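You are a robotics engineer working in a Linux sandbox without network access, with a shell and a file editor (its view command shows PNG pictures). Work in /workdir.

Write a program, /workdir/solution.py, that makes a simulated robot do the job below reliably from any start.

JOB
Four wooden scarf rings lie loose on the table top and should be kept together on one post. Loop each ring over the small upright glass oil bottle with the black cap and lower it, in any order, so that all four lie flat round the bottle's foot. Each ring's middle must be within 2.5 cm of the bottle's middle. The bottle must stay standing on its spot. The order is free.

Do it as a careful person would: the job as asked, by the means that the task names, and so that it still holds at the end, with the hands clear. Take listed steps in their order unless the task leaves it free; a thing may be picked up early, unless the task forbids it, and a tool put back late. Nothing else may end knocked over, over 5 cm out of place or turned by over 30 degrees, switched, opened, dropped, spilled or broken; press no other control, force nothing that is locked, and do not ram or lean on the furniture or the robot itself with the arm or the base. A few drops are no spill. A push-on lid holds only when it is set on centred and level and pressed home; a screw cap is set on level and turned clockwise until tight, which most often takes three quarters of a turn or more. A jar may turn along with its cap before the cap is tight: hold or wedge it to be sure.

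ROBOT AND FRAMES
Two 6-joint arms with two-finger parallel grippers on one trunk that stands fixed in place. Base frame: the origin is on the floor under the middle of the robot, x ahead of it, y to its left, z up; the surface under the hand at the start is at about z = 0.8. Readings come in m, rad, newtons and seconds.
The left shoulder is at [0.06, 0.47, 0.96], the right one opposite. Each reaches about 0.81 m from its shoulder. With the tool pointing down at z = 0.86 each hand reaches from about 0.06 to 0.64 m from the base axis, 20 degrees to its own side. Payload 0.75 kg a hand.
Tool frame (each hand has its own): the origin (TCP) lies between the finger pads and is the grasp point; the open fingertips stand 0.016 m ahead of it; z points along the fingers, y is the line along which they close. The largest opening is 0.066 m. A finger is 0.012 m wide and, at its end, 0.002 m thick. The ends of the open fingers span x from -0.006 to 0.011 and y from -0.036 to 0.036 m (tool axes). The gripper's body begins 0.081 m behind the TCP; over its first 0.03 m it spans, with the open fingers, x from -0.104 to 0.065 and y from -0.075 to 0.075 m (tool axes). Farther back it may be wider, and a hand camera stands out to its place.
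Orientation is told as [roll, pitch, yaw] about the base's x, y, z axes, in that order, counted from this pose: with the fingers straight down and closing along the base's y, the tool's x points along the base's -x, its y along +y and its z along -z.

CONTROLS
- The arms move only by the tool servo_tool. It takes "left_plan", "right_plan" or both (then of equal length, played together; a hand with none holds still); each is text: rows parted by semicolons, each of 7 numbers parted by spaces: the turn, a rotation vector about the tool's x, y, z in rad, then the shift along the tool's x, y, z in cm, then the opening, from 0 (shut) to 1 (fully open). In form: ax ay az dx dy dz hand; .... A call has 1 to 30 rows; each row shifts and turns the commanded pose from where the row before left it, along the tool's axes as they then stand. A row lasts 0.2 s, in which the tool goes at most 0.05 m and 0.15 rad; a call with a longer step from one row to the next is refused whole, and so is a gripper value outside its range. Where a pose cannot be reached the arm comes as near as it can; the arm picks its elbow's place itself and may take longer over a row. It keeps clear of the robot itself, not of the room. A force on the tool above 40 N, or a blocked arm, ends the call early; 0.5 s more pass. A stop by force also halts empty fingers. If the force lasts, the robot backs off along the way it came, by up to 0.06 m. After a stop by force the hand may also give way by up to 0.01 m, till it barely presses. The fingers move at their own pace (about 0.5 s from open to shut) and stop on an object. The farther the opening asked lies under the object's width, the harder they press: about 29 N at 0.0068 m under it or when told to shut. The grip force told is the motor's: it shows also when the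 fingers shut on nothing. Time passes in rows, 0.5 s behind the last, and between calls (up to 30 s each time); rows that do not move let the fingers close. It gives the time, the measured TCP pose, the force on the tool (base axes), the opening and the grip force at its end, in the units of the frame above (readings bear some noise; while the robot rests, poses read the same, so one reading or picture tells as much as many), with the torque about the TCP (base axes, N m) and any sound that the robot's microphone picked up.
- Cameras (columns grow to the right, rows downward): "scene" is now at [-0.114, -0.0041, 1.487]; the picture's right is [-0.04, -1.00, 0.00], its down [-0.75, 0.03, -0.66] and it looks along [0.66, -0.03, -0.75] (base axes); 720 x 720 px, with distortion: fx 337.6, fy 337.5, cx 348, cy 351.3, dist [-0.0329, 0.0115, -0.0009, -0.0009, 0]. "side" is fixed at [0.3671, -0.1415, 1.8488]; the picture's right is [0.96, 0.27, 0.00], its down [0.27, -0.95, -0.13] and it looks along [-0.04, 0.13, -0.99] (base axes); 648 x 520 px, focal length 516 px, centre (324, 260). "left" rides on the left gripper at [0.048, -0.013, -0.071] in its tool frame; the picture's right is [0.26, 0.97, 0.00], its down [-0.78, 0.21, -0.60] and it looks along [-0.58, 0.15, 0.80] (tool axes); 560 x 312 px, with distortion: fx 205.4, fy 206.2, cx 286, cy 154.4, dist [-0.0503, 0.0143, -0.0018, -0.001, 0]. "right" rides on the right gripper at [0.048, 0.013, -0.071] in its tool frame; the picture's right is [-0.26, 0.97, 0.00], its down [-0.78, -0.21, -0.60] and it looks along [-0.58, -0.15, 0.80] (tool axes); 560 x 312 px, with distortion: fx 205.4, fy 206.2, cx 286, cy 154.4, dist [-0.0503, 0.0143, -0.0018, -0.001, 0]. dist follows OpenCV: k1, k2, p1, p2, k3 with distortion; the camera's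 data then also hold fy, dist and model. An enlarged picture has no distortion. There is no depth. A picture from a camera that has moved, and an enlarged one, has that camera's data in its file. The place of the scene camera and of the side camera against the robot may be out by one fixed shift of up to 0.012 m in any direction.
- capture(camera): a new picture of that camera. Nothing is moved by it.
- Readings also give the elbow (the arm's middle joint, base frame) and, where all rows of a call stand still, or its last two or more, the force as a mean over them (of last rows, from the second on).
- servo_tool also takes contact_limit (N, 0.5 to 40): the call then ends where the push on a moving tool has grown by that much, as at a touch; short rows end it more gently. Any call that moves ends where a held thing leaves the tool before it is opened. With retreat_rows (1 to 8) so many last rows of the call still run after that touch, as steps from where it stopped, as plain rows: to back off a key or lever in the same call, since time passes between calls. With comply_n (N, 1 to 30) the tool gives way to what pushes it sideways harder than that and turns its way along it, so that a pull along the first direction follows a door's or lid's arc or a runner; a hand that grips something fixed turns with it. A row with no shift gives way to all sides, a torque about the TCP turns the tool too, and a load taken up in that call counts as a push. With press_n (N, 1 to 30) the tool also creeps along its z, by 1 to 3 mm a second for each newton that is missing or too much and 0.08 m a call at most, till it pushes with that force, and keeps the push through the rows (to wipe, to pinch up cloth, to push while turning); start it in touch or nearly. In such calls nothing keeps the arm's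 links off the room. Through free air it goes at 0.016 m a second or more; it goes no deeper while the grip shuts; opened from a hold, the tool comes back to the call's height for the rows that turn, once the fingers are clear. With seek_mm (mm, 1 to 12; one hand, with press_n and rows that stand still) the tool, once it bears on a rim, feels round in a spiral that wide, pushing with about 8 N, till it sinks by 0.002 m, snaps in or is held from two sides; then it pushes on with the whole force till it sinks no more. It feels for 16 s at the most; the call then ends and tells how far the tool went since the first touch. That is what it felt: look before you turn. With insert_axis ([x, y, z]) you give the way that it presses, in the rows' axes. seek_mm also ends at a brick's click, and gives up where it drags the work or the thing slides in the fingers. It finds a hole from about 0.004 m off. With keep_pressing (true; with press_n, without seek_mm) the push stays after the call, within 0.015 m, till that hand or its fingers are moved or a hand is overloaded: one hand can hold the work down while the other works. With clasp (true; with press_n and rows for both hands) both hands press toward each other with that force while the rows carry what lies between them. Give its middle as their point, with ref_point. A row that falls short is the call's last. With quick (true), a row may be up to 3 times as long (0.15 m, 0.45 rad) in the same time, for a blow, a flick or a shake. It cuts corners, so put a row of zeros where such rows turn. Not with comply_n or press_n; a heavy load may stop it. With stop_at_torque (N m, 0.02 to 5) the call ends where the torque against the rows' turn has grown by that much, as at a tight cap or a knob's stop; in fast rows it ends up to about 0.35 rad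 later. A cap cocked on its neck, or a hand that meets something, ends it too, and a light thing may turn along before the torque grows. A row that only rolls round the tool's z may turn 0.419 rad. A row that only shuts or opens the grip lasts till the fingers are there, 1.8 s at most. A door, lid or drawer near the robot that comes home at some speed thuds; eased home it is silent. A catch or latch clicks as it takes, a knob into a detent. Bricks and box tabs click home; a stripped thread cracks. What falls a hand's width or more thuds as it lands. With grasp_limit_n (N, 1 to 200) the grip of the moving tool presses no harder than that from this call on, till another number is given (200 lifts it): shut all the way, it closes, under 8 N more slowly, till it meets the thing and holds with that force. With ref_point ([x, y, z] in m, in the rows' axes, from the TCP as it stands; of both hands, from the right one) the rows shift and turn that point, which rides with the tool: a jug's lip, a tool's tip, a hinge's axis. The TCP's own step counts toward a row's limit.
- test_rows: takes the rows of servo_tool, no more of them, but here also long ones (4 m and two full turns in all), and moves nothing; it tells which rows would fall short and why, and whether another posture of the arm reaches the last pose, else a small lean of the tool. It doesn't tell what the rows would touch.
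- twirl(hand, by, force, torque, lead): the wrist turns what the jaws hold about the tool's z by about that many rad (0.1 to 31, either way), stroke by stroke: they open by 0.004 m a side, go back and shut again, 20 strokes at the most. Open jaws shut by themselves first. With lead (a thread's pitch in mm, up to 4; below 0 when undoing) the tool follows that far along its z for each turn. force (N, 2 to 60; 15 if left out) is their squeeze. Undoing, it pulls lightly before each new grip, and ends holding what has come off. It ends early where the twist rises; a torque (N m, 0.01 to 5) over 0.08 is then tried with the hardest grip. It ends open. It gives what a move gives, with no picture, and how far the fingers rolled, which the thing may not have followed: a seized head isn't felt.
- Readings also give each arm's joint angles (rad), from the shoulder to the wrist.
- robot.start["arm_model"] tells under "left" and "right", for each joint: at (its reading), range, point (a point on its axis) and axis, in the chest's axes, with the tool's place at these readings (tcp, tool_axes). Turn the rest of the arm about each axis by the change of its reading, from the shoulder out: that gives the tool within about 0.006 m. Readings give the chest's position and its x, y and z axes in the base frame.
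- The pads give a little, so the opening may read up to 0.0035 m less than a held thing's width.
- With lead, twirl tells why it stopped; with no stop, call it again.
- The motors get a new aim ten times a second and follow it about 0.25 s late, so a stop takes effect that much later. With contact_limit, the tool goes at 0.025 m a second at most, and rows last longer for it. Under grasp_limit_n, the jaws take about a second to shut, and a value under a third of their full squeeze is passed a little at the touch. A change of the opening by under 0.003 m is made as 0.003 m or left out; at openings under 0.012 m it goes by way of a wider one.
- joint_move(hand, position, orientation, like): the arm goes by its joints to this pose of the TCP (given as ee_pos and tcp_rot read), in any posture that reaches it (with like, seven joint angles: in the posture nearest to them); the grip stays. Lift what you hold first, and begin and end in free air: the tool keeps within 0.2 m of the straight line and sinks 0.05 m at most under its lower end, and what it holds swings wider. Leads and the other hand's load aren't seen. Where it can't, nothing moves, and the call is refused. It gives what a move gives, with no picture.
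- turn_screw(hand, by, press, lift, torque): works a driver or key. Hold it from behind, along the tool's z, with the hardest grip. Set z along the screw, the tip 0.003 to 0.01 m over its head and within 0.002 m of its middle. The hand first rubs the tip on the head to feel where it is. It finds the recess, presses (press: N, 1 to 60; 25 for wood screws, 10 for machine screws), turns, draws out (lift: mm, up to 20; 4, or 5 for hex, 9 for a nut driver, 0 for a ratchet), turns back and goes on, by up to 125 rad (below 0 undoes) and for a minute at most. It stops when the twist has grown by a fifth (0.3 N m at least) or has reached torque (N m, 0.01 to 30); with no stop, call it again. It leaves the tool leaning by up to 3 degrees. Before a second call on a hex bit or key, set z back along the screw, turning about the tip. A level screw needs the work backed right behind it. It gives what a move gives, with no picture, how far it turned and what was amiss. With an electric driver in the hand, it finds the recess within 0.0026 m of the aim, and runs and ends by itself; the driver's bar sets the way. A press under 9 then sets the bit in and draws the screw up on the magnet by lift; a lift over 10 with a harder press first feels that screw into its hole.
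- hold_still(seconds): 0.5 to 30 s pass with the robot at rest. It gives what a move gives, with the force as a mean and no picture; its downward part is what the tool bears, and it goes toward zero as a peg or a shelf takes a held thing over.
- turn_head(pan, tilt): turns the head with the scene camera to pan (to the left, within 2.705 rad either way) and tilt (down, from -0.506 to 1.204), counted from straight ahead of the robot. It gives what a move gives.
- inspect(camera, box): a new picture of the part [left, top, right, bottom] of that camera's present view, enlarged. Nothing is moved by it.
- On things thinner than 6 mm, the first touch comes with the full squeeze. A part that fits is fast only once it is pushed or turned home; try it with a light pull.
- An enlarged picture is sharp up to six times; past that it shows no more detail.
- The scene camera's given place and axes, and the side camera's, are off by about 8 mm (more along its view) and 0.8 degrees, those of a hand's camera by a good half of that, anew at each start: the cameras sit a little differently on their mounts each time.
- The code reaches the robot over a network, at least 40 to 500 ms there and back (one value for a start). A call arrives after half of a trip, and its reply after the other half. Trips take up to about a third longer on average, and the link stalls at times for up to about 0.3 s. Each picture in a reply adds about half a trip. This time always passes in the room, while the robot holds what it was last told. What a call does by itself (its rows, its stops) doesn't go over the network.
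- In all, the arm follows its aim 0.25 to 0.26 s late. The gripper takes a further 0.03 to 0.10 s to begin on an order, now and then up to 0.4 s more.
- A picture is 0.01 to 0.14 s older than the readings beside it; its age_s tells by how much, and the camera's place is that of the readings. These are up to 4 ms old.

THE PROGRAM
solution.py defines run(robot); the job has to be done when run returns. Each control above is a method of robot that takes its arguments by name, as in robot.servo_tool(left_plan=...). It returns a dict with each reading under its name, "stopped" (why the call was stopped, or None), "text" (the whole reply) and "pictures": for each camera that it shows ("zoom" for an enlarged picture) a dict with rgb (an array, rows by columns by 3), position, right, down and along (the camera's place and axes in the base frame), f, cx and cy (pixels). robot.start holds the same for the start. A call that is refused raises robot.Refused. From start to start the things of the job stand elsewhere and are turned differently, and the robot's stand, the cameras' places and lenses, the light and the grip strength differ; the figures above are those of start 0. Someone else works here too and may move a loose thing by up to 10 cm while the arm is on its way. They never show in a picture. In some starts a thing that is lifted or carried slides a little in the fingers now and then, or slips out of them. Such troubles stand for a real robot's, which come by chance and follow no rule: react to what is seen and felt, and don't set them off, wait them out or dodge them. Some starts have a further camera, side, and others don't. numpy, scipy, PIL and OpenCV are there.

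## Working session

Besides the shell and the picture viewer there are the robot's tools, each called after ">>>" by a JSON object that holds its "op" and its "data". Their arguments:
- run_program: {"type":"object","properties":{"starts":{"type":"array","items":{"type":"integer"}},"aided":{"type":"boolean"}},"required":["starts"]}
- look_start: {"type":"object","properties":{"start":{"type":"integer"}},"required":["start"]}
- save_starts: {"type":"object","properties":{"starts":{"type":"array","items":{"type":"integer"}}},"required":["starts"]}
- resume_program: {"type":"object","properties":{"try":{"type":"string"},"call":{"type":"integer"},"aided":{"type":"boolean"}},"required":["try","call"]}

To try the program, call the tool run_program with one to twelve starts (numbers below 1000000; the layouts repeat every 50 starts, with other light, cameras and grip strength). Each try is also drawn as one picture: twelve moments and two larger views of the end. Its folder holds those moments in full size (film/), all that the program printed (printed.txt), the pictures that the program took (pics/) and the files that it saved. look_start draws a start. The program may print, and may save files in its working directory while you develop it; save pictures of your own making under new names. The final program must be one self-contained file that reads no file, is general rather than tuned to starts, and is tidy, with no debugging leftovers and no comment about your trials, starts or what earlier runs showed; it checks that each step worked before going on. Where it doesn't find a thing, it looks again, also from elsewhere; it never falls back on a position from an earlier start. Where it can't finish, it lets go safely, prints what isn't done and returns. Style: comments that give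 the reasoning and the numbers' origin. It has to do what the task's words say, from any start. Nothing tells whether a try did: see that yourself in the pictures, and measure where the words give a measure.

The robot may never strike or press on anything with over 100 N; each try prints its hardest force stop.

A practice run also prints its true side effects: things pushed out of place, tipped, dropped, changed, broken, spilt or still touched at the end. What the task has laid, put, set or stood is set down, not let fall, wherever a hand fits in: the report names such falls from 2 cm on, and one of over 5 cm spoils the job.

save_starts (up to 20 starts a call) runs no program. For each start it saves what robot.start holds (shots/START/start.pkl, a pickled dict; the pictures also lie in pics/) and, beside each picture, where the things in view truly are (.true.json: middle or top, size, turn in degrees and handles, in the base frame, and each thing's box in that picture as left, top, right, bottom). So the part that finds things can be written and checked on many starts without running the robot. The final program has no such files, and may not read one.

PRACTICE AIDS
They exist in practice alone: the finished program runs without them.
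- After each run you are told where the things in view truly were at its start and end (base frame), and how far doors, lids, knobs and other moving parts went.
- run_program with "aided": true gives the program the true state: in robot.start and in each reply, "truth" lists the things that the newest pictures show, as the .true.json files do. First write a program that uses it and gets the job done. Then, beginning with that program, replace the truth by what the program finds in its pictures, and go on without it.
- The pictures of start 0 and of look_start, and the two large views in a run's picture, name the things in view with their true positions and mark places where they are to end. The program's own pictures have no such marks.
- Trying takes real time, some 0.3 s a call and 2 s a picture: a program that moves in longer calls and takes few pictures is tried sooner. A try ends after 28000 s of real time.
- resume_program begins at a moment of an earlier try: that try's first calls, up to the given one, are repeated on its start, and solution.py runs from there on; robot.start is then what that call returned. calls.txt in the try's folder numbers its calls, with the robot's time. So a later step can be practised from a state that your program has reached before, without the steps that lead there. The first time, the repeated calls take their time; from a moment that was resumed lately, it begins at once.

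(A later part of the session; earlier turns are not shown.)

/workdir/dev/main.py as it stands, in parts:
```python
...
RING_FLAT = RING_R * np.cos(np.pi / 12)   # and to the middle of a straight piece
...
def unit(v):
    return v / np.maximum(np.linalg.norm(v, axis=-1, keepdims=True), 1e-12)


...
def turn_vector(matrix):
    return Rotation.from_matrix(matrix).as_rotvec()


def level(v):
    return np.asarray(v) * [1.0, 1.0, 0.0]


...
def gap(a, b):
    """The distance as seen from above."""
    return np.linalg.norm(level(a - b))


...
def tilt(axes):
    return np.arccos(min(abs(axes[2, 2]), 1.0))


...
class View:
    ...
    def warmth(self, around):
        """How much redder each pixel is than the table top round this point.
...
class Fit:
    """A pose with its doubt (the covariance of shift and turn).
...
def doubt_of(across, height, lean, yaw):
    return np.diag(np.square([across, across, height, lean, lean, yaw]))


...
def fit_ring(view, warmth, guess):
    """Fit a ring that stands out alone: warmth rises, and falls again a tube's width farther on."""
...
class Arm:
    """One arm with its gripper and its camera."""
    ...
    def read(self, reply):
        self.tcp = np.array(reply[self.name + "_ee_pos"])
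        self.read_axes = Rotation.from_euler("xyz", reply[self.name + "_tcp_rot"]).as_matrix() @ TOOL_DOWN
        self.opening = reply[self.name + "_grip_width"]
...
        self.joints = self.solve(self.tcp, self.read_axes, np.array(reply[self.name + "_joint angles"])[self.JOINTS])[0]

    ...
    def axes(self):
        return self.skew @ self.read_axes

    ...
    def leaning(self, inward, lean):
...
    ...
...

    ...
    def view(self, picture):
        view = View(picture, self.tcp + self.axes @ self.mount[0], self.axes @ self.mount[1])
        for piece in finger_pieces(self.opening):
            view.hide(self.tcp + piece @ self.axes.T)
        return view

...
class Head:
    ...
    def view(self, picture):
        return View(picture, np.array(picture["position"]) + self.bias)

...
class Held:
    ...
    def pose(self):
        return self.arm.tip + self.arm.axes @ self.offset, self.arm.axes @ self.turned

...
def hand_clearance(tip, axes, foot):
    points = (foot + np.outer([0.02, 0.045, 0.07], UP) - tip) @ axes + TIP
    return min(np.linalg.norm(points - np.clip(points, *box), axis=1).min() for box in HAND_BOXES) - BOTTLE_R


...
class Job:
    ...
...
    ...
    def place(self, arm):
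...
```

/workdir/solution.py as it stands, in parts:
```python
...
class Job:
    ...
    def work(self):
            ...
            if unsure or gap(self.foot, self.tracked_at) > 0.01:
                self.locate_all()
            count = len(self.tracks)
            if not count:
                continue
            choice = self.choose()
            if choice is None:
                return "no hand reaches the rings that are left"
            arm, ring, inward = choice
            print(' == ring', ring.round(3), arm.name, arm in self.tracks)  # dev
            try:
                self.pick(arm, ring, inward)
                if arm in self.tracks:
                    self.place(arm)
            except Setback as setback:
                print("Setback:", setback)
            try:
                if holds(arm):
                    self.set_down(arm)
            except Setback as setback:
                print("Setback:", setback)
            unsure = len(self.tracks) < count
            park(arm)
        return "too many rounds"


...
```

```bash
        self.pivots = chest + np.array(model["point"])[self.JOINTS] @ chest_axes
        self.hinges = unit(np.array(model["axis"])[self.JOINTS] @ chest_axes)
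        self.home_tcp = chest + np.array(model["tcp"]) @ chest_axes
        self.home_axes = turn(turn_vector((np.array(model["tool_axes"]) @ chest_axes).T))
        self.shoulder = self.pivots[1]
        self.side = np.sign(self.shoulder[1])
        self.skew = np.eye(3)     # the turn from the hand as read to the hand as it truly stands
        self.play = np.zeros(6)   # how far the command now leads each joint
        self.asked_opening = FULL_OPENING
        self.read(start)
        self.lens = start["pictures"][name]
        self.mount = self.find_mount()

    def read(self, reply):
        self.tcp = np.array(reply[self.name + "_ee_pos"])
        self.read_axes = Rotation.from_euler("xyz", reply[self.name + "_tcp_rot"]).as_matrix() @ TOOL_DOWN
        self.opening = reply[self.name + "_grip_width"]
        # The joints are made to agree with the pose read, as the model is only good to 6 mm.
        self.joints = self.solve(self.tcp, self.read_axes, np.array(reply[self.name + "_joint angles"])[self.JOINTS])[0]

    @property
    def axes(self):
        return self.skew @ self.read_axes

    @property
    def tip(self):
        return self.tcp + self.axes @ TIP

    def forward(self, joints):
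        """The TCP, the tool's axes and the Jacobian at these joint angles."""
        rotation, shift, pivots, hinges = np.eye(3), np.zeros(3), [], []
        steps = turn(self.hinges * (joints - self.home_joints)[:, None])
        for pivot, hinge, step in zip(self.pivots, self.hinges, steps):
            pivots.append(rotation @ pivot + shift)
            hinges.append(rotation @ hinge)
            shift = shift + rotation @ (pivot - step @ pivot)
            rotation = rotation @ step
        tcp = rotation @ self.home_tcp + shift
        return tcp, rotation @ self.home_axes, np.c_[np.cross(hinges, tcp - np.array(pivots)), hinges].T

    def solve(self, tcp, axes, joints):
        """Joint angles near the given ones for this pose, and whether they reach it."""
        for _ in range(40):
            at, turned, jacobian = self.forward(joints)
            error = np.r_[tcp - at, turn_vector(axes @ turned.T)]
            if np.abs(error).max() < 1e-5:
                return joints, True
            step = np.linalg.solve(jacobian.T @ jacobian + 1e-6 * np.eye(6), jacobian.T @ error)
            joints = np.clip(joints + step * min(1.0, 0.4 / np.abs(step).max()), *self.limits.T)
        return joints, False

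    def posture(self, tip, axes):
        """Like solve, but always with the elbow up and the wrist bent down."""
        outward = unit(level(tip - self.shoulder))
        waist = np.arctan2(-self.side * outward[1], outward[0])
        inward = level(axes[:, 1]) * -self.side
        roll = np.pi / 2 + self.side * np.arctan2(np.cross(outward, inward)[2], outward @ inward)
        roll = (roll + np.pi) % (2 * np.pi) - np.pi
        return self.solve(tip - axes @ TIP, self.skew.T @ axes, np.array([waist, 0.2, 1.6, 0.0, 1.0, roll]))

    def leaning(self, inward, lean):
        """Tool axes for a ring's wall: the fingers close along inward, and their ends lean that way.

        That takes the wide gripper body back from the ring's hole, and puts the camera at the side,
        from where it sees both the ring and what goes through it.
        """
        z = inward * np.sin(lean) - UP * np.cos(lean)
        y = -self.side * (inward * np.cos(lean) + UP * np.sin(lean))
        return np.c_[np.cross(y, z), y, z]

    def move(self, tip, axes=None, opening=None, pace=0.025, far=False):
        """Take the fingers' ends along a straight line, by pace per row; tells why it stopped, if it did.

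        A joint that reverses stands still until the command has crossed its dead band, which would
        bend the path by up to a centimetre. So each command leads by that band, and crosses it first
        where it is wide. A far move ends in the usual posture, the others in the nearest one.
        """
        axes = self.axes if axes is None else axes
        if opening is not None:
            self.asked_opening = opening
        goal_tcp, goal_axes = tip - axes @ TIP, self.skew.T @ axes
        goal = self.posture(tip, axes)[0] if far else self.solve(goal_tcp, goal_axes, self.joints)[0]
        count = int(np.ceil(max(np.linalg.norm(goal_tcp - self.tcp) / pace,
                                np.linalg.norm(turn_vector(self.read_axes.T @ goal_axes)) / 0.1,
                                np.abs(goal - self.joints).max() / 0.12, 1)))
        start = joints = self.joints
        play = self.play
        commands = [self.forward(joints + play)[:2]]
        for part in np.arange(1, count + 1) / count:
            guess = start + part * (goal - start)
            ahead = self.solve(self.tcp + part * (goal_tcp - self.tcp), self.forward(guess)[1], guess)[0]
            low, high = dead_band(ahead)
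            change = (ahead - joints) * count  # under 0.0012 rad, half a mm at the hand, a joint may rest
            wanted = np.where(change > 0.0012, high, np.where(change < -0.0012, low, np.clip(play, low, high)))
            if np.abs(wanted - play).max() > 0.01:
                commands.append(self.forward(joints + wanted)[:2])
            joints, play = ahead, wanted
            commands.append(self.forward(joints + play)[:2])
        rows = [row for pair in zip(commands, commands[1:]) for row in rows_between(*pair)]
        stopped = self.send(rows + [STILL] * 2)  # the arm follows 0.25 s late
        # A joint that went along is at the edge of its band; for the others the lead is as read.
        went_along = (self.joints - start) * play > 0.0015 * np.abs(play)
        lead = np.clip(joints + play - self.joints, *dead_band(self.joints))
        self.play = np.zeros(6) if stopped else np.where(went_along, play, lead)
        return stopped

    def send(self, rows, **options):
        lines = [" ".join(f"{v:.5f}" for v in (*row, self.asked_opening / FULL_OPENING)) for row in rows]
        for first in range(0, len(lines), 30):  # a call takes 30 rows at most
            reply = self.robot.servo_tool(**{self.name + "_plan": "; ".join(lines[first:first + 30])}, **options)
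            self.read(reply)
            if reply["stopped"]:
                return reply["stopped"]
        return None

    def touch(self):
        """Creep along the fingers until they bear lightly on something.

        Pressing, unlike a stop on contact, is not misled by the joints' friction.
        """
        self.send([STILL] * 5, press_n=1)

    def grip(self, opening):
        self.asked_opening = opening
        if self.send([STILL] * 3):  # a stop by force halts the fingers half way
            self.send([STILL] * 3)

    def holds(self):
        """Told to shut, the fingers stand about a tube's 7 mm apart, less what the pads give."""
        return self.asked_opening == 0 and 0.003 < self.opening < 0.011

    def find_mount(self):
        """The camera's place and axes in the tool frame, corrected so that the fingers appear where they are."""
        given = View(self.lens)
        eye, axes = (given.eye - self.tcp) @ self.read_axes, self.read_axes.T @ given.axes
        fit = fit_fingers(View(self.lens, eye, axes), self.opening)
        if fit.good(0.75, 0.9):
            return eye + (eye - fit.origin) @ fit.axes, fit.axes.T @ axes
        return eye, axes

    def view(self, picture):
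        view = View(picture, self.tcp + self.axes @ self.mount[0], self.axes @ self.mount[1])
        for piece in finger_pieces(self.opening):
            view.hide(self.tcp + piece @ self.axes.T)
        return view

    def look(self):
        return self.view(self.robot.capture(camera=self.name)["pictures"][self.name])

    def zoom(self, points, margin):
        box = self.view(self.lens).box_around(points, margin)
        return self.view(self.robot.inspect(camera=self.name, box=box)["pictures"]["zoom"])

    def trim(self, fit):
        """Take this thing as level: what it seems to tilt is the error of the hand's reading."""
        correction = turn(np.cross(fit.axes[:, 2], UP))
        self.skew = correction @ self.skew
        fit.origin = self.tcp + correction @ (fit.origin - self.tcp)
        fit.axes = correction @ fit.axes


class Head:
    """The scene camera. bias moves it so that it agrees with the hands about the bottle's place."""

    def __init__(self, robot):
        self.robot, self.bias, self.whole = robot, np.zeros(3), None

    def view(self, picture):
        return View(picture, np.array(picture["position"]) + self.bias)

    def look(self):
        self.whole = self.view(self.robot.capture(camera="scene")["pictures"]["scene"])
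        return self.whole

    def zoom(self, points, margin):
        box = self.whole.box_around(points, margin)
        return self.view(self.robot.inspect(camera="scene", box=box)["pictures"]["zoom"])


class BottleTrack:
    """Where the bottle is in one arm's readings, with the tool axes that this arm places rings with.

    Close by, the camera looks almost along the bottle and the fingers hide much of it, so each
    picture only refines what earlier ones from the side have shown (a Kalman filter).
    """

    def __init__(self, arm, axes, fit):
        self.arm, self.axes = arm, axes
        self.take(fit)

    def take(self, fit):
        """The bottle stands upright, so its seeming tilt is the error of the hand's reading."""
        arm = self.arm
        self.skew = arm.skew = fit.axes.T @ arm.skew
        self.foot, self.doubt, self.seen_from = arm.tcp + (fit.origin - arm.tcp) @ fit.axes, fit.doubt, arm.tcp

    def resume(self):
        """The arm's errors go with its posture: back at the bottle they are about what they were there."""
        self.arm.skew = self.skew
        self.doubt = self.doubt + doubt_of(0.002, 0.002, 0.01, 0.01)

    def update(self, view):
        # Doubt about the hand's turn becomes doubt about the place as the hand travels; on top of
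        # that, the readings are allowed to drift by 0.4 mm and 1 % of the way.
        way = self.arm.tcp - self.seen_from
        carry = np.eye(6)
        carry[:3, 3:] = np.cross(np.eye(3), way)
        drift = 0.0004 + 0.01 * np.linalg.norm(way)
        guess = Fit(self.foot, np.eye(3), carry @ self.doubt @ carry.T + doubt_of(drift, drift, 0.003, 0.003))
        image = bottle_image(view, self.foot)
        fit = fit_bottle(view, image, guess, NEAR_REACHES)
        if fit.match < 0.7:
            fit = max(fit, fit_bottle(view, image, guess, WIDE_REACHES), key=Fit.merit)
        if fit.good(0.55, 0.12):
            self.take(fit)
        return fit


class Held:
    """A ring in the fingers. It may slide there, so each picture measures it anew."""

    def __init__(self, arm, ring):
        self.arm = arm
        self.note(ring)

    def note(self, ring):
        self.offset, self.turned = (ring.origin - self.arm.tip) @ self.arm.axes, self.arm.axes.T @ ring.axes

    def pose(self):
        return self.arm.tip + self.arm.axes @ self.offset, self.arm.axes @ self.turned

    def move(self, underside, axes, **options):
        """Take the ring's middle over this point, and its lowest part to this point's height."""
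        centre = underside + (TUBE_R + RING_R * np.sin(tilt(axes @ self.turned))) * UP
        return self.arm.move(centre - axes @ self.offset, axes, **options)

    def lift(self):
        self.move(at_height(self.pose()[0], CARRY_Z), self.arm.axes)

    def look(self):
        """Measure the ring, and give the picture with the ring blanked out."""
        arm = self.arm
        if not arm.holds():
            raise Setback("the ring slipped out of the fingers")
        view = arm.look()
        centre, axes = self.pose()
        warmth, doubt = view.warmth(at_height(centre, TABLE_Z)), doubt_of(0.004, 0.004, 0.1, 0.1)
        fit = fit_ring(view, warmth, Fit(centre, axes, doubt))
        # Low down, the stack behind the ring spoils the match, and could be taken for the ring. Higher
        # up, a poor match means that it has swung in the grip, so look for it farther round.
        if fit.match < 0.7 and centre[2] > TABLE_Z + BOTTLE_H:
            for swing in turn(0.3 * circle(8) @ arm.axes.T):
                guess = Fit(arm.tip + swing @ (centre - arm.tip), swing @ axes, doubt)
                fit = max(fit, fit_ring(view, warmth, guess), key=Fit.merit)
            if not fit.good(0.6, 0.25):
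                raise Setback("the ring is not seen in the fingers")
        if fit.good(0.6, 0.25):
            self.note(fit)
        view.hide_ring(*self.pose())
        return view
E
cat > dev/part2.py <<'E'


# ------------------------------------------------------------------ where the hands can go

# The hand picks with a slight lean, and leans more at the bottle, to keep the gripper's body a
# centimetre and more from the cap. The difference is the ring's tilt on the way down: at 9 to 13
# degrees it takes under 1 mm from the hole's width. The most lean is for a bottle that is far off.
PICK_LEAN = np.radians(15)
PLACE_LEANS = (np.radians([24, 28]), np.radians([32]))
# Open for a pick, the fingers have 5.5 mm on each side of the tube. At the bottle the inner finger
# has only the 7 mm between ring and glass, so they open just 2.5 mm a side.
PICK_OPENING, RELEASE_OPENING = 0.018, 0.012
# Boxes round the hand in the tool frame: the body as described, then three steps down the fingers.
HAND_BOXES = [((-0.104, -0.075, -0.25), (0.075, 0.075, -0.06)), ((-0.028, -0.04, -0.06), (0.032, 0.04, -0.03)),
              ((-0.016, -0.028, -0.03), (0.02, 0.028, -0.005)), ((-0.008, -0.018, -0.005), (0.015, 0.018, TIP[2]))]


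def hand_clearance(tip, axes, foot):
    points = (foot + np.outer([0.02, 0.045, 0.07], UP) - tip) @ axes + TIP
    return min(np.linalg.norm(points - np.clip(points, *box), axis=1).min() for box in HAND_BOXES) - BOTTLE_R


def comfort(arm, tip, axes, raised_elbow=0.2):
    """The joints' least margin with the hand on the table and raised over it; below 0 it won't do.

    Near a straight elbow or wrist, small steps of the hand take large steps of the joints and come
    out crooked. So the elbow stays bent by 0.55 rad wherever the hand must be exact.
    """
    margins = []
    for z, elbow in ((TABLE_Z, 0.55), (CARRY_Z, raised_elbow)):
        joints, reached = arm.posture(at_height(tip, z), axes)
        if not reached:
            return -1.0
        margins += [(joints[2] - elbow) / 2, joints[4] - 0.1, *(joints - arm.limits[:, 0]), *(arm.limits[:, 1] - joints)]
    return min(margins)


def plan_place(arms, foot):
    """For each arm that reaches the bottle, the tool axes to do so with, from its own shoulder's side."""
    plans = {}
    for leans in PLACE_LEANS:
        for arm in arms:
            towards = unit(level(foot - arm.shoulder))
            for axes in (arm.leaning(towards, lean) for lean in leans):
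                if comfort(arm, foot - RING_FLAT * towards, axes, 0.55) > 0:
                    plans.setdefault(arm, axes)
        if plans:
            break
    return plans


def rise(arm):
    if arm.tip[2] < CARRY_Z - 0.012:
        arm.move(at_height(arm.tip, CARRY_Z))


def park(arm):
    """Go straight ahead of the shoulder: clear of the things, the other arm and the head's view."""
    spot = arm.shoulder + [0.32, 0.0, 0.07]
    if np.linalg.norm(arm.tip - spot) > 0.03:
        rise(arm)
        arm.move(spot, arm.leaning(heading(0.0), PICK_LEAN), PICK_OPENING, pace=0.04, far=True)


def release(arm, opening):
    """Open, and draw the fingers out along their own length, so that they don't drag the ring."""
    arm.grip(opening)
    arm.move(arm.tip - 0.03 * arm.axes[:, 2], pace=0.01)
    rise(arm)


# ------------------------------------------------------------------ the job

AREA = (np.array([0.45, 0.0, TABLE_Z]), 300, 540)  # all that the hands reach: middle, half widths in mm
ROUNDS = 4 * RINGS                                 # a ring may need to be handed on, and to be tried again


class Job:
    def __init__(self, robot):
        self.robot, self.head = robot, Head(robot)
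        self.arms = [Arm(robot, name) for name in ("left", "right")]
        self.foot, self.loose = None, []          # the bottle and the loose rings, as last surveyed
        self.spot = None                          # where the bottle stood at first
        self.tracks, self.tracked_at = {}, None   # each arm's track, and the foot that they were made for
        self.stacked, self.neat = 0, False        # how many rings are seen round the bottle, and how they lie
        self.held = None
        self.tried = []                           # arm, ring and direction of each pick so far

    # ---- looking

    def sweep(self, camera, height_doubt, tilt_doubt):
        """Add what one camera shows to the survey. Things are small from afar, so enlarge to be sure."""
        whole = camera.look()
        if self.foot is None:
            doubt = doubt_of(0.02, height_doubt, tilt_doubt, tilt_doubt)
            for spot in bottle_spots(whole, *AREA):
                fit = find_bottle(camera.zoom(spot + 0.04 * UP, 0.08), spot, 30, doubt)
                if fit.good(0.5, 0.5):
                    self.foot = fit.origin
                    break
        doubt = doubt_of(0.01, height_doubt, 0.05, 0.2)
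        for ring in find_rings(whole, AREA[0] + TUBE_R * UP, *AREA[1:], 2 * RINGS, doubt):
            if 0.15 < ring.match < 0.7 and self.is_loose(ring):
                closer = find_rings(camera.zoom(ring.origin, 0.08), ring.origin, 10, 10, 1, doubt)
                ring = max(closer + [ring], key=Fit.merit)
            if ring.good(0.5, 0.5) and self.is_loose(ring) and all(gap(ring.origin, old) > 0.015 for old in self.loose):
                self.loose.append(ring.origin)

    def is_loose(self, ring):
        """Round the bottle a ring's middle is 7 mm from its axis at most; beside it, 47 mm at least."""
        return self.foot is None or gap(ring.origin, self.foot) > 0.03

    def survey(self):
        """Find the bottle and the loose rings. While something is missing, look again from elsewhere."""
        self.foot, self.loose = None, []

        def enough():
            return self.foot is not None and (self.loose or self.stacked >= RINGS)

        for pan in (0.0, 0.4, -0.4):
            self.robot.turn_head(pan=pan, tilt=0.85)
            self.sweep(self.head, 0.001, 0.01)
            if enough():
                return
        for arm in self.arms:
            over_table = np.array([0.3, 0.15 * arm.side, TABLE_Z + 0.28])
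            arm.move(over_table, arm.leaning(heading(-0.6 * arm.side), 0.4), pace=0.04, far=True)
            self.sweep(arm, 0.005, 0.04)
            park(arm)
            if enough():
                return

    @staticmethod
    def stand_off(arm, foot, axes, back, aside, height):
        """Go to a view of the bottle, given from the place where the fingers let go of a ring."""
        tip = foot - (RING_FLAT + back) * unit(level(axes[:, 2])) + aside * axes[:, 0]
        arm.move(at_height(tip, TABLE_Z + height), axes, pace=0.04, far=True)

    def drop_track(self, arm):
        del self.tracks[arm]
        self.tracked_at = None

    def examine(self, arm):
        """Look at bottle and stack from close by and from the side; tells whether the bottle still stands there."""
        track = self.tracks[arm]
        self.stand_off(arm, track.foot, track.axes, 0.05, -0.01, 0.125)
        view = arm.zoom(track.foot + np.outer([0.0, CAP_Z[0]], UP), 0.045)
        bottle = track.update(view)
        if not bottle.good(0.6, 0.4):
            self.drop_track(arm)
            return False
        top = find_top_ring(view, bottle.origin)
        height = (top.origin - bottle.origin) @ bottle.axes[:, 2]
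        self.stacked = round((height + TUBE_R) / (2 * TUBE_R)) if top.good(0.5, 0.3) else 0
        # A ring that rides on another with one side is tilted by 8 degrees or more.
        self.neat = tilt(bottle.axes.T @ top.axes) < np.radians(8) and gap(top.origin, bottle.origin) < TOLERANCE
        return True

    def locate(self, arm, axes):
        """Start an arm's track with the hand empty, from two views that show the bottle's whole length."""
        skew = arm.skew
        for back, aside in ((0.10, 0.005), (0.12, -0.035), (0.12, 0.045)):
            self.stand_off(arm, self.foot, axes, back, aside, 0.18)
            view = arm.zoom(self.foot + 0.04 * UP, 0.11)
            fit = find_bottle(view, self.foot, 70, doubt_of(0.02, 0.01, 0.03, 0.06))
            if fit.good(0.5, 0.5):
                self.tracks[arm] = BottleTrack(arm, axes, fit)
                if self.examine(arm):
                    return
            arm.skew = skew

    def locate_all(self):
        self.tracks = {}
        for arm, axes in plan_place(self.arms, self.foot).items():
            self.locate(arm, axes)
            park(arm)
            if arm in self.tracks:
                # Bring the survey to the mean of where the hands see the bottle.
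                shift = level(self.tracks[arm].foot - self.foot) / len(self.tracks)
                self.head.bias, self.foot, self.spot = self.head.bias + shift, self.foot + shift, self.spot + shift
                self.loose = [ring + shift for ring in self.loose]
        if not self.tracks:
            raise Setback("no hand sees the bottle from close by")
        self.tracked_at = self.foot

    # ---- choosing

    def plan_pick(self, arm, loose_ring, centre, directions):
        """The merit and the best of these directions, from the gripped spot to the ring's middle.

        The weights put first that the fingers have the spot to themselves (2 cm from other rings),
        then that the hand keeps off the bottle (3.5 cm is plenty), then that this way was not tried
        in vain before, and last that the joints are at ease.
        """
        towards = unit(level(centre - arm.shoulder))
        neighbours = [ring for ring in self.loose if ring is not loose_ring] + [self.foot]
        tried = [way for by, ring, way in self.tried if by is arm and gap(ring, loose_ring) < 0.02]
        options = []
        for inward in directions:
            axes, tube = arm.leaning(inward, PICK_LEAN), centre - RING_FLAT * inward
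            room = min(hand_clearance(tube + above * UP, axes, self.foot) for above in (0, 0.02, 0.04, 0.06))
            ease = comfort(arm, tube, axes) if room > 0.003 else -1.0
            if ease > 0:
                crowding = max(0.0, 0.02 - min(abs(gap(tube, other) - RING_R) for other in neighbours))
                in_vain = sum(0.6 if inward @ way > 0.8 else 0.3 for way in tried)
                merit = 20 * min(room, 0.035) - 80 * crowding - in_vain + min(ease, 0.2) + 0.2 * inward @ towards
                options.append((merit, inward))
        return max(options, key=lambda option: option[0], default=(None, None))

    def choose(self):
        """The arm, ring and direction to go on with. An arm that can't reach the bottle comes last."""
        options = []
        for arm in self.arms:
            for ring in self.loose:
                merit, inward = self.plan_pick(arm, ring, ring, RING_FLATS)
                if inward is not None:
                    options.append((merit - gap(ring, arm.shoulder) - (arm not in self.tracks), arm, ring, inward))
        return max(options, key=lambda option: option[0])[1:] if options else None

    # ---- handling

    def pick(self, arm, loose_ring, inward):
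        """Pinch the ring by the middle of a straight piece, where it can't twist in the grip, and lift it."""
        arm.move(at_height(loose_ring - RING_FLAT * inward, CARRY_Z), arm.leaning(inward, PICK_LEAN), PICK_OPENING,
                 pace=0.04, far=True)
        rings = find_rings(arm.look(), loose_ring, 45, 45, 2, doubt_of(0.02, 0.02, 0.08, 0.2))
        rings = [ring for ring in rings if ring.good(0.6, 0.4) and self.is_loose(ring)]
        if not rings:
            raise Setback("the ring is not where it was seen")
        ring = min(rings, key=lambda ring: gap(ring.origin, loose_ring))
        inward = self.plan_pick(arm, loose_ring, ring.origin, unit(level(RING_FLATS @ ring.axes.T)))[1]
        if inward is None:
            raise Setback("the ring cannot be reached from here")
        # Come down in steps, looking after each. At 9 mm the fingers are still clear of the tube;
        # they go on from there only when they are within 3 mm of straddling it evenly.
        for height in (0.06, 0.025, 0.009, 0.009, 0.009, None):
            flats = RING_FLATS @ ring.axes.T
            flat = flats[(flats @ inward).argmax()]
            inward = unit(level(flat))
            axes, tube = arm.leaning(inward, PICK_LEAN), ring.origin - RING_FLAT * flat
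            off = (tube - arm.tip) @ axes
            if off[2] < 0.014 and np.hypot(*off[:2]) < 0.003:
                break
            if height is None:
                raise Setback("the fingers do not come to rest over the ring")
            arm.move(tube - axes[:, 2] * min(height, 0.025) + UP * max(height - 0.025, 0), axes, pace=0.02)
            view = arm.look()
            ring = fit_ring(view, view.warmth(ring.origin), Fit(ring.origin, ring.axes, doubt_of(0.01, 0.01, 0.05, 0.2)))
            if not ring.good(0.6, 0.3):
                raise Setback("the ring is no longer under the hand")
            if tilt(ring.axes) < np.radians(8):  # more than the hand's reading errs: it leans on something
                arm.trim(ring)
        # The tube is so thin that the fingers must reach right down to the table to hold it well.
        arm.move(tube, axes, pace=0.004)
        arm.touch()
        arm.grip(0.0)
        if not arm.holds():
            release(arm, PICK_OPENING)
            raise Setback("the fingers did not shut on the ring")
        self.held = Held(arm, ring)
        self.held.lift()
        self.held.look()

    def place(self, arm):
        """Lower the ring over the bottle, and let go with it resting on the table or on the stack."""
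        held, track = self.held, self.tracks[arm]
        axes = track.axes
        track.resume()
        # Of two counts of the rings below, the larger is safe: at worst the ring is let go 7 mm high.
        stack = 2 * TUBE_R * min(max(self.stacked, RINGS - len(self.loose)), RINGS - 1)
        # The inner finger takes up some of the hole on the hand's side, so aim 1.5 mm toward the hand.
        short = 0.0015 * unit(level(axes[:, 2]))
        held.move(at_height(track.foot, CARRY_Z), axes, pace=0.03, far=True)
        # First only look. Then stop over the cap, at the neck, at the body and just over the stack;
        # go on from each only within 3.5 mm of the bottle's axis, half of what the hole allows.
        for height in (None, BOTTLE_H + 0.008, CAP_Z[0] - 0.002, max(0.035, stack + 0.02), stack + 0.009):
            for _ in range(4):
                stopped = height and held.move(track.foot - short + height * UP, axes, pace=0.012)
                bottle = track.update(held.look())
                if stopped:
                    raise Setback("the hand met something over the stack")
                if bottle.match < 0.55 and bottle.seen > 0.25:
                    self.drop_track(arm)
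                    raise Setback("the bottle is not where it was seen")
                if tilt(axes @ held.turned) > np.radians(22):  # a third of the play in the hole is gone by then
                    raise Setback("the ring hangs askew in the fingers")
                if not height or gap(held.pose()[0], track.foot - short) < 0.0035:
                    break
            else:
                raise Setback("the ring does not come to rest in line with the bottle")
        held.move(track.foot - short + stack * UP, axes, pace=0.005)
        release(arm, RELEASE_OPENING)
        self.examine(arm)

    def set_down(self, arm):
        """Lay the ring on a free spot that both hands reach, for a new grip or for the other hand."""
        options = []
        for spot in (np.array([x, y, TABLE_Z]) for x in (0.31, 0.36, 0.41) for y in np.linspace(-0.2, 0.2, 9)):
            inward = unit(level(spot - arm.shoulder))
            axes, tube = arm.leaning(inward, PICK_LEAN), spot - RING_FLAT * inward
            # Rings 11 cm apart leave room for the fingers between them; the bottle gets 2 cm more,
            # and 4 cm from the hand. Among such spots, one near the middle is best.
            room = min([0.11, gap(spot, self.foot) - 0.02, hand_clearance(tube, axes, self.foot) + 0.07]
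                       + [gap(spot, ring) for ring in self.loose])
            options.append((room - 0.1 * abs(spot[1]) - (comfort(arm, tube, axes) <= 0), spot, axes))
        _, spot, axes = max(options, key=lambda option: option[0])
        self.held.lift()
        self.held.move(at_height(spot, CARRY_Z), axes, pace=0.03, far=True)
        # The readings' height may be a centimetre out, so the last bit is done by feel.
        self.held.move(spot + 0.012 * UP, axes, pace=0.015)
        arm.touch()
        release(arm, PICK_OPENING)

    def clear_hands(self):
        for arm in self.arms:
            if arm.holds():
                self.set_down(arm)
            park(arm)

    # ---- the whole

    def fault(self):
        """What the last looks show to be amiss, or None."""
        if self.foot is None:
            return "the bottle is not seen standing on the table"
        if self.loose:
            return f"{len(self.loose)} of the rings still lie loose"
        if self.stacked < RINGS:
            return f"only {self.stacked} rings are seen round the bottle, and no other on the table"
        if not self.neat:
            return "the top ring does not lie flat round the bottle's foot"
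        if gap(self.foot, self.spot) > TOLERANCE:
            return "the bottle is no longer on its spot"
        return None

    def advance(self):
        """Take one ring a step farther; tells whether there is any such step left."""
        if self.foot is None:
            return False
        if self.spot is None:
            self.spot = self.foot
        if not self.loose:
            if self.fault():  # the count rests on one picture: look again before believing it
                self.locate_all()
            return False
        if self.tracked_at is None or gap(self.foot, self.tracked_at) > 0.01:
            self.locate_all()
        choice = self.choose()
        if choice is None:
            return False
        self.tried.append(choice)
        self.pick(*choice)
        if choice[0] in self.tracks:  # if not, the ring is set down for the other hand
            self.place(choice[0])
        return True

    def work(self):
        for rounds_left in range(ROUNDS, -1, -1):
            try:
                self.clear_hands()
                self.survey()
                if not rounds_left or not self.advance():
                    break
            except (Setback, self.robot.Refused) as setback:
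                print(f"Starting afresh: {setback}")


def run(robot):
    job = Job(robot)
    job.work()
    fault = job.fault()
    print(f"Not done: {fault}." if fault else "Done: the four rings lie flat round the foot of the standing bottle.")
E
python3 - <<'E'
p=open('/workdir/dev/part1.py').read()
p=p.replace('''UP = np.array([0.0, 0.0, 1.0])
STILL''','''CARRY_Z = TABLE_Z + BOTTLE_H + 0.035      # hands and rings travel this high: over the cap, even if they sag

UP = np.array([0.0, 0.0, 1.0])
STILL''')
open('/workdir/dev/main.py','w').write(p+open('/workdir/dev/part2.py').read())
E
rm dev/part1.py dev/part2.py; wc -l dev/main.py; awk 'length>120{print FILENAME": "FNR": "length}' dev/main.py; python3 -m pyflakes dev/main.py 2>&1 | head
```

```text
1136 dev/main.py
dev/main.py: 798: 121
dev/main.py: 1012: 121
python3.13: No module named pyflakes
```

```bash
cd /workdir; python3 - <<'E'
p=open('dev/main.py').read()
def rep(a,b):
    global p
    assert p.count(a)==1,(p.count(a),a)
    p=p.replace(a,b)
rep("degrees it takes under 1 mm from the hole's width.","degrees it takes only about 1 mm from the hole's width.")
rep("""# The hand picks with a slight lean, and leans more at the bottle, to keep the gripper's body a
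# centimetre and more from the cap. The difference is the ring's tilt on the way down: at 9 to 13
# degrees it takes only about 1 mm from the hole's width. The most lean is for a bottle that is far off.""",
"""# The hand picks with a slight lean, and leans more at the bottle, to keep fingers and gripper body
# clear of it. The difference is the ring's tilt on the way down: at 9 to 13 degrees it takes only
# about 1 mm from the hole's width. The most lean is for a bottle that is far off.""")
rep("# a third of the play in the hole is gone by then","# that takes 4 of the hole's 14 mm of play")
rep("""        # A ring that rides on another with one side is tilted by 8 degrees or more.
        self.neat = tilt(bottle.axes.T @ top.axes) < np.radians(8) and""","""        # With one side up on another ring, a ring is tilted by 7 degrees or more.
        self.neat = tilt(bottle.axes.T @ top.axes) < np.radians(7) and""")
rep("""        margins += [(joints[2] - elbow) / 2, joints[4] - 0.1, *(joints - arm.limits[:, 0]), *(arm.limits[:, 1] - joints)]""",
"""        to_limits = np.abs(joints[:, None] - arm.limits).min()
        margins += [(joints[2] - elbow) / 2, joints[4] - 0.1, to_limits]""")
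rep("""            ring = fit_ring(view, view.warmth(ring.origin), Fit(ring.origin, ring.axes, doubt_of(0.01, 0.01, 0.05, 0.2)))""",
"""            guess = Fit(ring.origin, ring.axes, doubt_of(0.01, 0.01, 0.05, 0.2))
            ring = fit_ring(view, view.warmth(ring.origin), guess)""")
rep("""        self.tried = []                           # arm, ring and direction of each pick so far""",
"""        self.failed = []                          # the arm, ring and direction of each round that failed""")
rep("""        tried = [way for by, ring, way in self.tried if by is arm and gap(ring, loose_ring) < 0.02]
""","""        failed = [(gap(ring, loose_ring) < 0.02, way) for by, ring, way in self.failed if by is arm]
""")
rep("""                in_vain = sum(0.6 if inward @ way > 0.8 else 0.3 for way in tried)""",
"""                in_vain = sum(0.2 + same_ring * (0.5 if inward @ way > 0.8 else 0.2) for same_ring, way in failed)""")
rep("""        then that the hand keeps off the bottle (3.5 cm is plenty), then that this way was not tried
        in vain before, and last that the joints are at ease.""","""        then that the hand keeps off the bottle (3.5 cm is plenty), then that this arm, ring and
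        direction have not failed before, and last that the joints are at ease.""")
rep("""        self.tried.append(choice)
        self.pick(*choice)
        if choice[0] in self.tracks:  # if not, the ring is set down for the other hand
            self.place(choice[0])
        return True
""","""        arm, ring, inward = choice
        try:
            self.pick(arm, ring, inward)
            if arm in self.tracks:  # if not, the next round sets the ring down for the other hand
                self.place(arm)
        except Setback:
            self.failed.append(choice)
            raise
        return True
""")
open('dev/main.py','w').write(p)
E
cat > dev/rec.py <<'E'


# ---- development only: recorder ----
import pickle as _pickle, traceback as _tb
_LOG = []


class _Recorder:
    def __init__(self, robot):
        self._r = robot
        self.start = robot.start
        self.Refused = robot.Refused
        self.last = robot.start

    def __getattr__(self, name):
        f = getattr(self._r, name)

        def call(**kw):
            r = f(**kw)
            if 'clock' in r:
                self.last = r
            _LOG.append(dict(kind='call', name=name, kw=kw, r=r))
            return r
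        return call


def _wrap(owner, name):
    def deco(g):
        f = owner[name] if isinstance(owner, dict) else getattr(owner, name)
        h = lambda *a, **k: g(f, *a, **k)
        if isinstance(owner, dict):
            owner[name] = h
        else:
            setattr(owner, name, h)
    return deco


def _mm(v):
    return (np.asarray(v) * 1000).round(1)


@_wrap(Arm, 'view')
def _(f, self, picture):
    v = f(self, picture)
    if picture is not self.lens:
        _LOG.append(dict(kind='view', h=self.name, pic=picture, eye=v.eye, axes=v.axes, tcp=self.tcp, tool=self.axes,
                         read_axes=self.read_axes, opening=self.opening, mount=self.mount, hidden=v.hidden, clock=self.robot.last['clock']))
        print('    view', sum(l['kind'] == 'view' for l in _LOG) - 1)
    return v


@_wrap(Arm, 'move')
def _(f, self, tip, axes=None, *a, **kw):
    t = np.array(tip)
    R = self.axes if axes is None else axes
    s = f(self, tip, axes, *a, **kw)
    r = self.robot.last
    print(f"   {r['clock']:6.1f} {self.name} to {t.round(4)} err {_mm(self.tip - t)} "
          f"{np.degrees(turn_vector(self.axes @ R.T)).round(1)} q {self.joints.round(2)} F {r[self.name + '_wrist_force']} w {self.opening} {(s or '')[:90]}")
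    return s


@_wrap(Arm, 'touch')
def _(f, self):
    t, F = self.tip, self.robot.last[self.name + '_wrist_force']
    f(self)
    print('  touch', _mm((self.tip - t) @ self.axes), F, self.robot.last[self.name + '_wrist_force'], self.robot.last['clock'])


@_wrap(Arm, 'grip')
def _(f, self, opening):
    t = self.tip
    f(self, opening)
    print('  grip', opening, self.opening, _mm((self.tip - t) @ self.axes), self.robot.last[self.name + '_wrist_force'])


_FITS = []
@_wrap(globals(), 'fit_ring')
def _(f, *a):
    r = f(*a)
    _FITS.append(Fit(r.origin, r.axes, None, r.match, r.seen))
    return r


@_wrap(Held, 'look')
def _(f, self):
    del _FITS[:]
    c, a = self.pose()
    try:
        return f(self)
    finally:
        if _FITS:
            fit = max(_FITS, key=Fit.merit)
            print('  held', self.arm.opening, _mm(self.offset), _mm((fit.origin - c) @ self.arm.axes), np.degrees(turn_vector(a.T @ fit.axes)).round(1), round(fit.match, 2), round(fit.seen, 2))


@_wrap(BottleTrack, 'update')
def _(f, self, view):
    fit = f(self, view)
    print('  bottle', self.foot.round(4), round(fit.match, 2), round(fit.seen, 2), 'ring off', _mm(_JOB[0].held.pose()[0] - self.foot) if self.arm.holds() else '')
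    return fit


@_wrap(globals(), 'find_top_ring')
def _(f, view, foot):
    top = f(view, foot)
    print('  top', _mm(top.origin - foot), np.degrees(tilt(top.axes)).round(1), round(top.match, 2), round(top.seen, 2))
    return top


@_wrap(globals(), 'find_bottle')
def _(f, *a):
    fit = f(*a)
    print('  found', fit.origin.round(4), round(fit.match, 2), round(fit.seen, 2), np.degrees(turn_vector(fit.axes)).round(1))
    return fit


@_wrap(globals(), 'find_rings')
def _(f, *a):
    rings = f(*a)
    print('  rings', '; '.join(f"{r.origin.round(4)} t{np.degrees(tilt(r.axes)):.0f} m{r.match:.2f} s{r.seen:.2f}" for r in rings))
    return rings


@_wrap(Arm, 'trim')
def _(f, self, fit):
    f(self, fit)
    print('  ring', fit.origin.round(4), round(fit.match, 2), round(fit.seen, 2))


@_wrap(Job, 'survey')
def _(f, self):
    f(self)
    print('  survey', None if self.foot is None else self.foot.round(4), [r.round(3).tolist() for r in self.loose], 'stacked', self.stacked, self.neat)


@_wrap(Job, 'pick')
def _(f, self, arm, ring, inward):
    print(' == ring', ring.round(3), arm.name, arm in self.tracks, round(np.degrees(np.arctan2(inward[1], inward[0]))))
    f(self, arm, ring, inward)


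_JOB = []
@_wrap(Job, 'work')
def _(f, self):
    _JOB.append(self)
    f(self)


_run0 = run
def run(robot):
    np.set_printoptions(suppress=True, linewidth=200)
    import builtins, io
    _out = io.StringIO(); _p = builtins.print
    def quiet(*a, **k):
        _p(*a, **k, file=_out)
        if str(a[0])[:1] != ' ':
            _p(*a, **k)
    globals()['print'] = quiet
    try:
        _run0(_Recorder(robot))
    except Exception:
        print(_tb.format_exc())
    _pickle.dump(dict(start=robot.start, log=_LOG), open('log.pkl', 'wb'))
    open('full.txt', 'w').write(_out.getvalue())
E
cat > dev/build.sh <<'E'
cd /workdir && cat dev/main.py dev/rec.py $1 > solution.py && python3 -c "import ast;ast.parse(open('solution.py').read())"
E
cp solution.py dev/solution_015.py; sh dev/build.sh; awk 'length>120{print FILENAME": "FNR": "length}' dev/main.py
python3 - <<'E'
import pickle,glob,numpy as np
exec(open('/workdir/dev/main.py').read())
class R: pass
for s in (0,7,19):
    r=R(); r.start=pickle.load(open(f'/workdir/shots/{s}/start.pkl','rb'))
    a=Arm(r,'left'); print(a.mount[0].round(4))
foot=np.array([0.5,0,0.8]); t=unit(level(foot-a.shoulder))
for lean in (15,24,28): print(lean,hand_clearance(foot-RING_FLAT*t,a.leaning(t,np.radians(lean)),foot))
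E
```

```text
[ 0.0441 -0.0114 -0.0688]
[ 0.0447 -0.012  -0.0644]
[ 0.0527 -0.0169 -0.0745]
15 -0.012344913730219845
24 -0.0033972381861696564
28 -0.0013010083912609396
```

>>> {"op": "run_program", "data": {"starts": [33,34,35]}}

```text
start 33: the program ran to its end; ended at 203 s after 147 calls; force stops 0; side effects: none; picture: runs/016_start33/film.png
truly, at the start (base frame, m): wooden scarf ring middle [0.494, 0.234, 0.803], turned -61.0 degrees; sorting table top [0.855, 0.425, 0.8], turned -90.0 degrees; wooden scarf ring middle [0.581, -0.288, 0.803], turned -111.0 degrees; wooden scarf ring middle [0.452, -0.084, 0.803], turned 13.0 degrees; wooden scarf ring middle [0.361, 0.055, 0.803], turned -143.0 degrees; lid middle [0.525, 0.02, 0.874], turned -90.0 degrees; oil dropper bottle middle [0.525, 0.02, 0.84], turned -90.0 degrees; right table drawer middle [0.438, -0.112, 0.676], slid to 0.0 (shut 0.0, open 0.3)
truly, at the end (base frame, m): wooden scarf ring middle [0.526, 0.021, 0.803], turned -90.0 degrees; sorting table top [0.855, 0.425, 0.8], turned -90.0 degrees; wooden scarf ring middle [0.527, 0.02, 0.824], turned -90.0 degrees; wooden scarf ring middle [0.528, 0.02, 0.817], turned -2.0 degrees; wooden scarf ring middle [0.529, 0.021, 0.81], turned -151.0 degrees; middle table drawer middle [0.438, 0.425, 0.676], slid to 0.0 (shut 0.0, open 0.3)
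truly, parts that move: right table drawer slides from 0 (shut) to 300 (open) mm: 0 at the start, 0 to 0 on the way, 0 at the end; middle table drawer slides from 0 (shut) to 300 (open) mm: 0 at the start, 0 to 0 on the way, 0 at the end
Done: the four rings lie flat round the foot of the standing bottle.

start 34: the program ran to its end; ended at 208 s after 169 calls; force stops 0; side effects: none; picture: runs/016_start34/film.png
truly, at the start (base frame, m): wooden scarf ring middle [0.454, 0.235, 0.803], turned 113.0 degrees; sorting table top [0.855, 0.425, 0.8], turned -90.0 degrees; wooden scarf ring middle [0.335, -0.189, 0.803], turned 125.0 degrees; wooden scarf ring middle [0.411, -0.057, 0.803], turned 81.0 degrees; wooden scarf ring middle [0.459, 0.124, 0.803], turned 59.0 degrees; lid middle [0.525, 0.02, 0.874], turned -90.0 degrees; oil dropper bottle middle [0.525, 0.02, 0.84], turned -90.0 degrees; right table drawer middle [0.438, -0.112, 0.676], slid to 0.0 (shut 0.0, open 0.3)
truly, at the end (base frame, m): wooden scarf ring middle [0.524, 0.021, 0.803], turned 88.0 degrees; sorting table top [0.855, 0.425, 0.8], turned -90.0 degrees; wooden scarf ring middle [0.525, 0.02, 0.817], turned 88.0 degrees; wooden scarf ring middle [0.524, 0.019, 0.824], turned 62.0 degrees; wooden scarf ring middle [0.525, 0.02, 0.81], turned 57.0 degrees; middle table drawer middle [0.438, 0.425, 0.676], slid to 0.0 (shut 0.0, open 0.3)
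truly, parts that move: right table drawer slides from 0 (shut) to 300 (open) mm: 0 at the start, 0 to 0 on the way, 0 at the end; middle table drawer slides from 0 (shut) to 300 (open) mm: 0 at the start, 0 to 0 on the way, 0 at the end
Starting afresh: the fingers did not shut on the ring
Done: the four rings lie flat round the foot of the standing bottle.

start 35: the program ran to its end; ended at 185 s after 147 calls; force stops 0; side effects: none; picture: runs/016_start35/film.png
truly, at the start (base frame, m): wooden scarf ring middle [0.515, 0.24, 0.803], turned 146.0 degrees; sorting table top [0.805, 0.475, 0.8], turned -90.0 degrees; wooden scarf ring middle [0.425, -0.248, 0.803], turned 51.0 degrees; wooden scarf ring middle [0.328, -0.08, 0.803], turned 102.0 degrees; wooden scarf ring middle [0.307, 0.065, 0.803], turned 157.0 degrees; lid middle [0.475, 0.07, 0.874], turned -90.0 degrees; oil dropper bottle middle [0.475, 0.07, 0.84], turned -90.0 degrees
truly, at the end (base frame, m): wooden scarf ring middle [0.476, 0.072, 0.81], turned 95.0 degrees; sorting table top [0.805, 0.475, 0.8], turned -90.0 degrees; wooden scarf ring middle [0.476, 0.071, 0.803], turned 63.0 degrees; wooden scarf ring middle [0.475, 0.072, 0.824], turned 117.0 degrees; wooden scarf ring middle [0.476, 0.072, 0.817], turned 177.0 degrees; lid middle [0.475, 0.071, 0.874], turned -90.0 degrees
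Done: the four rings lie flat round the foot of the standing bottle.
```

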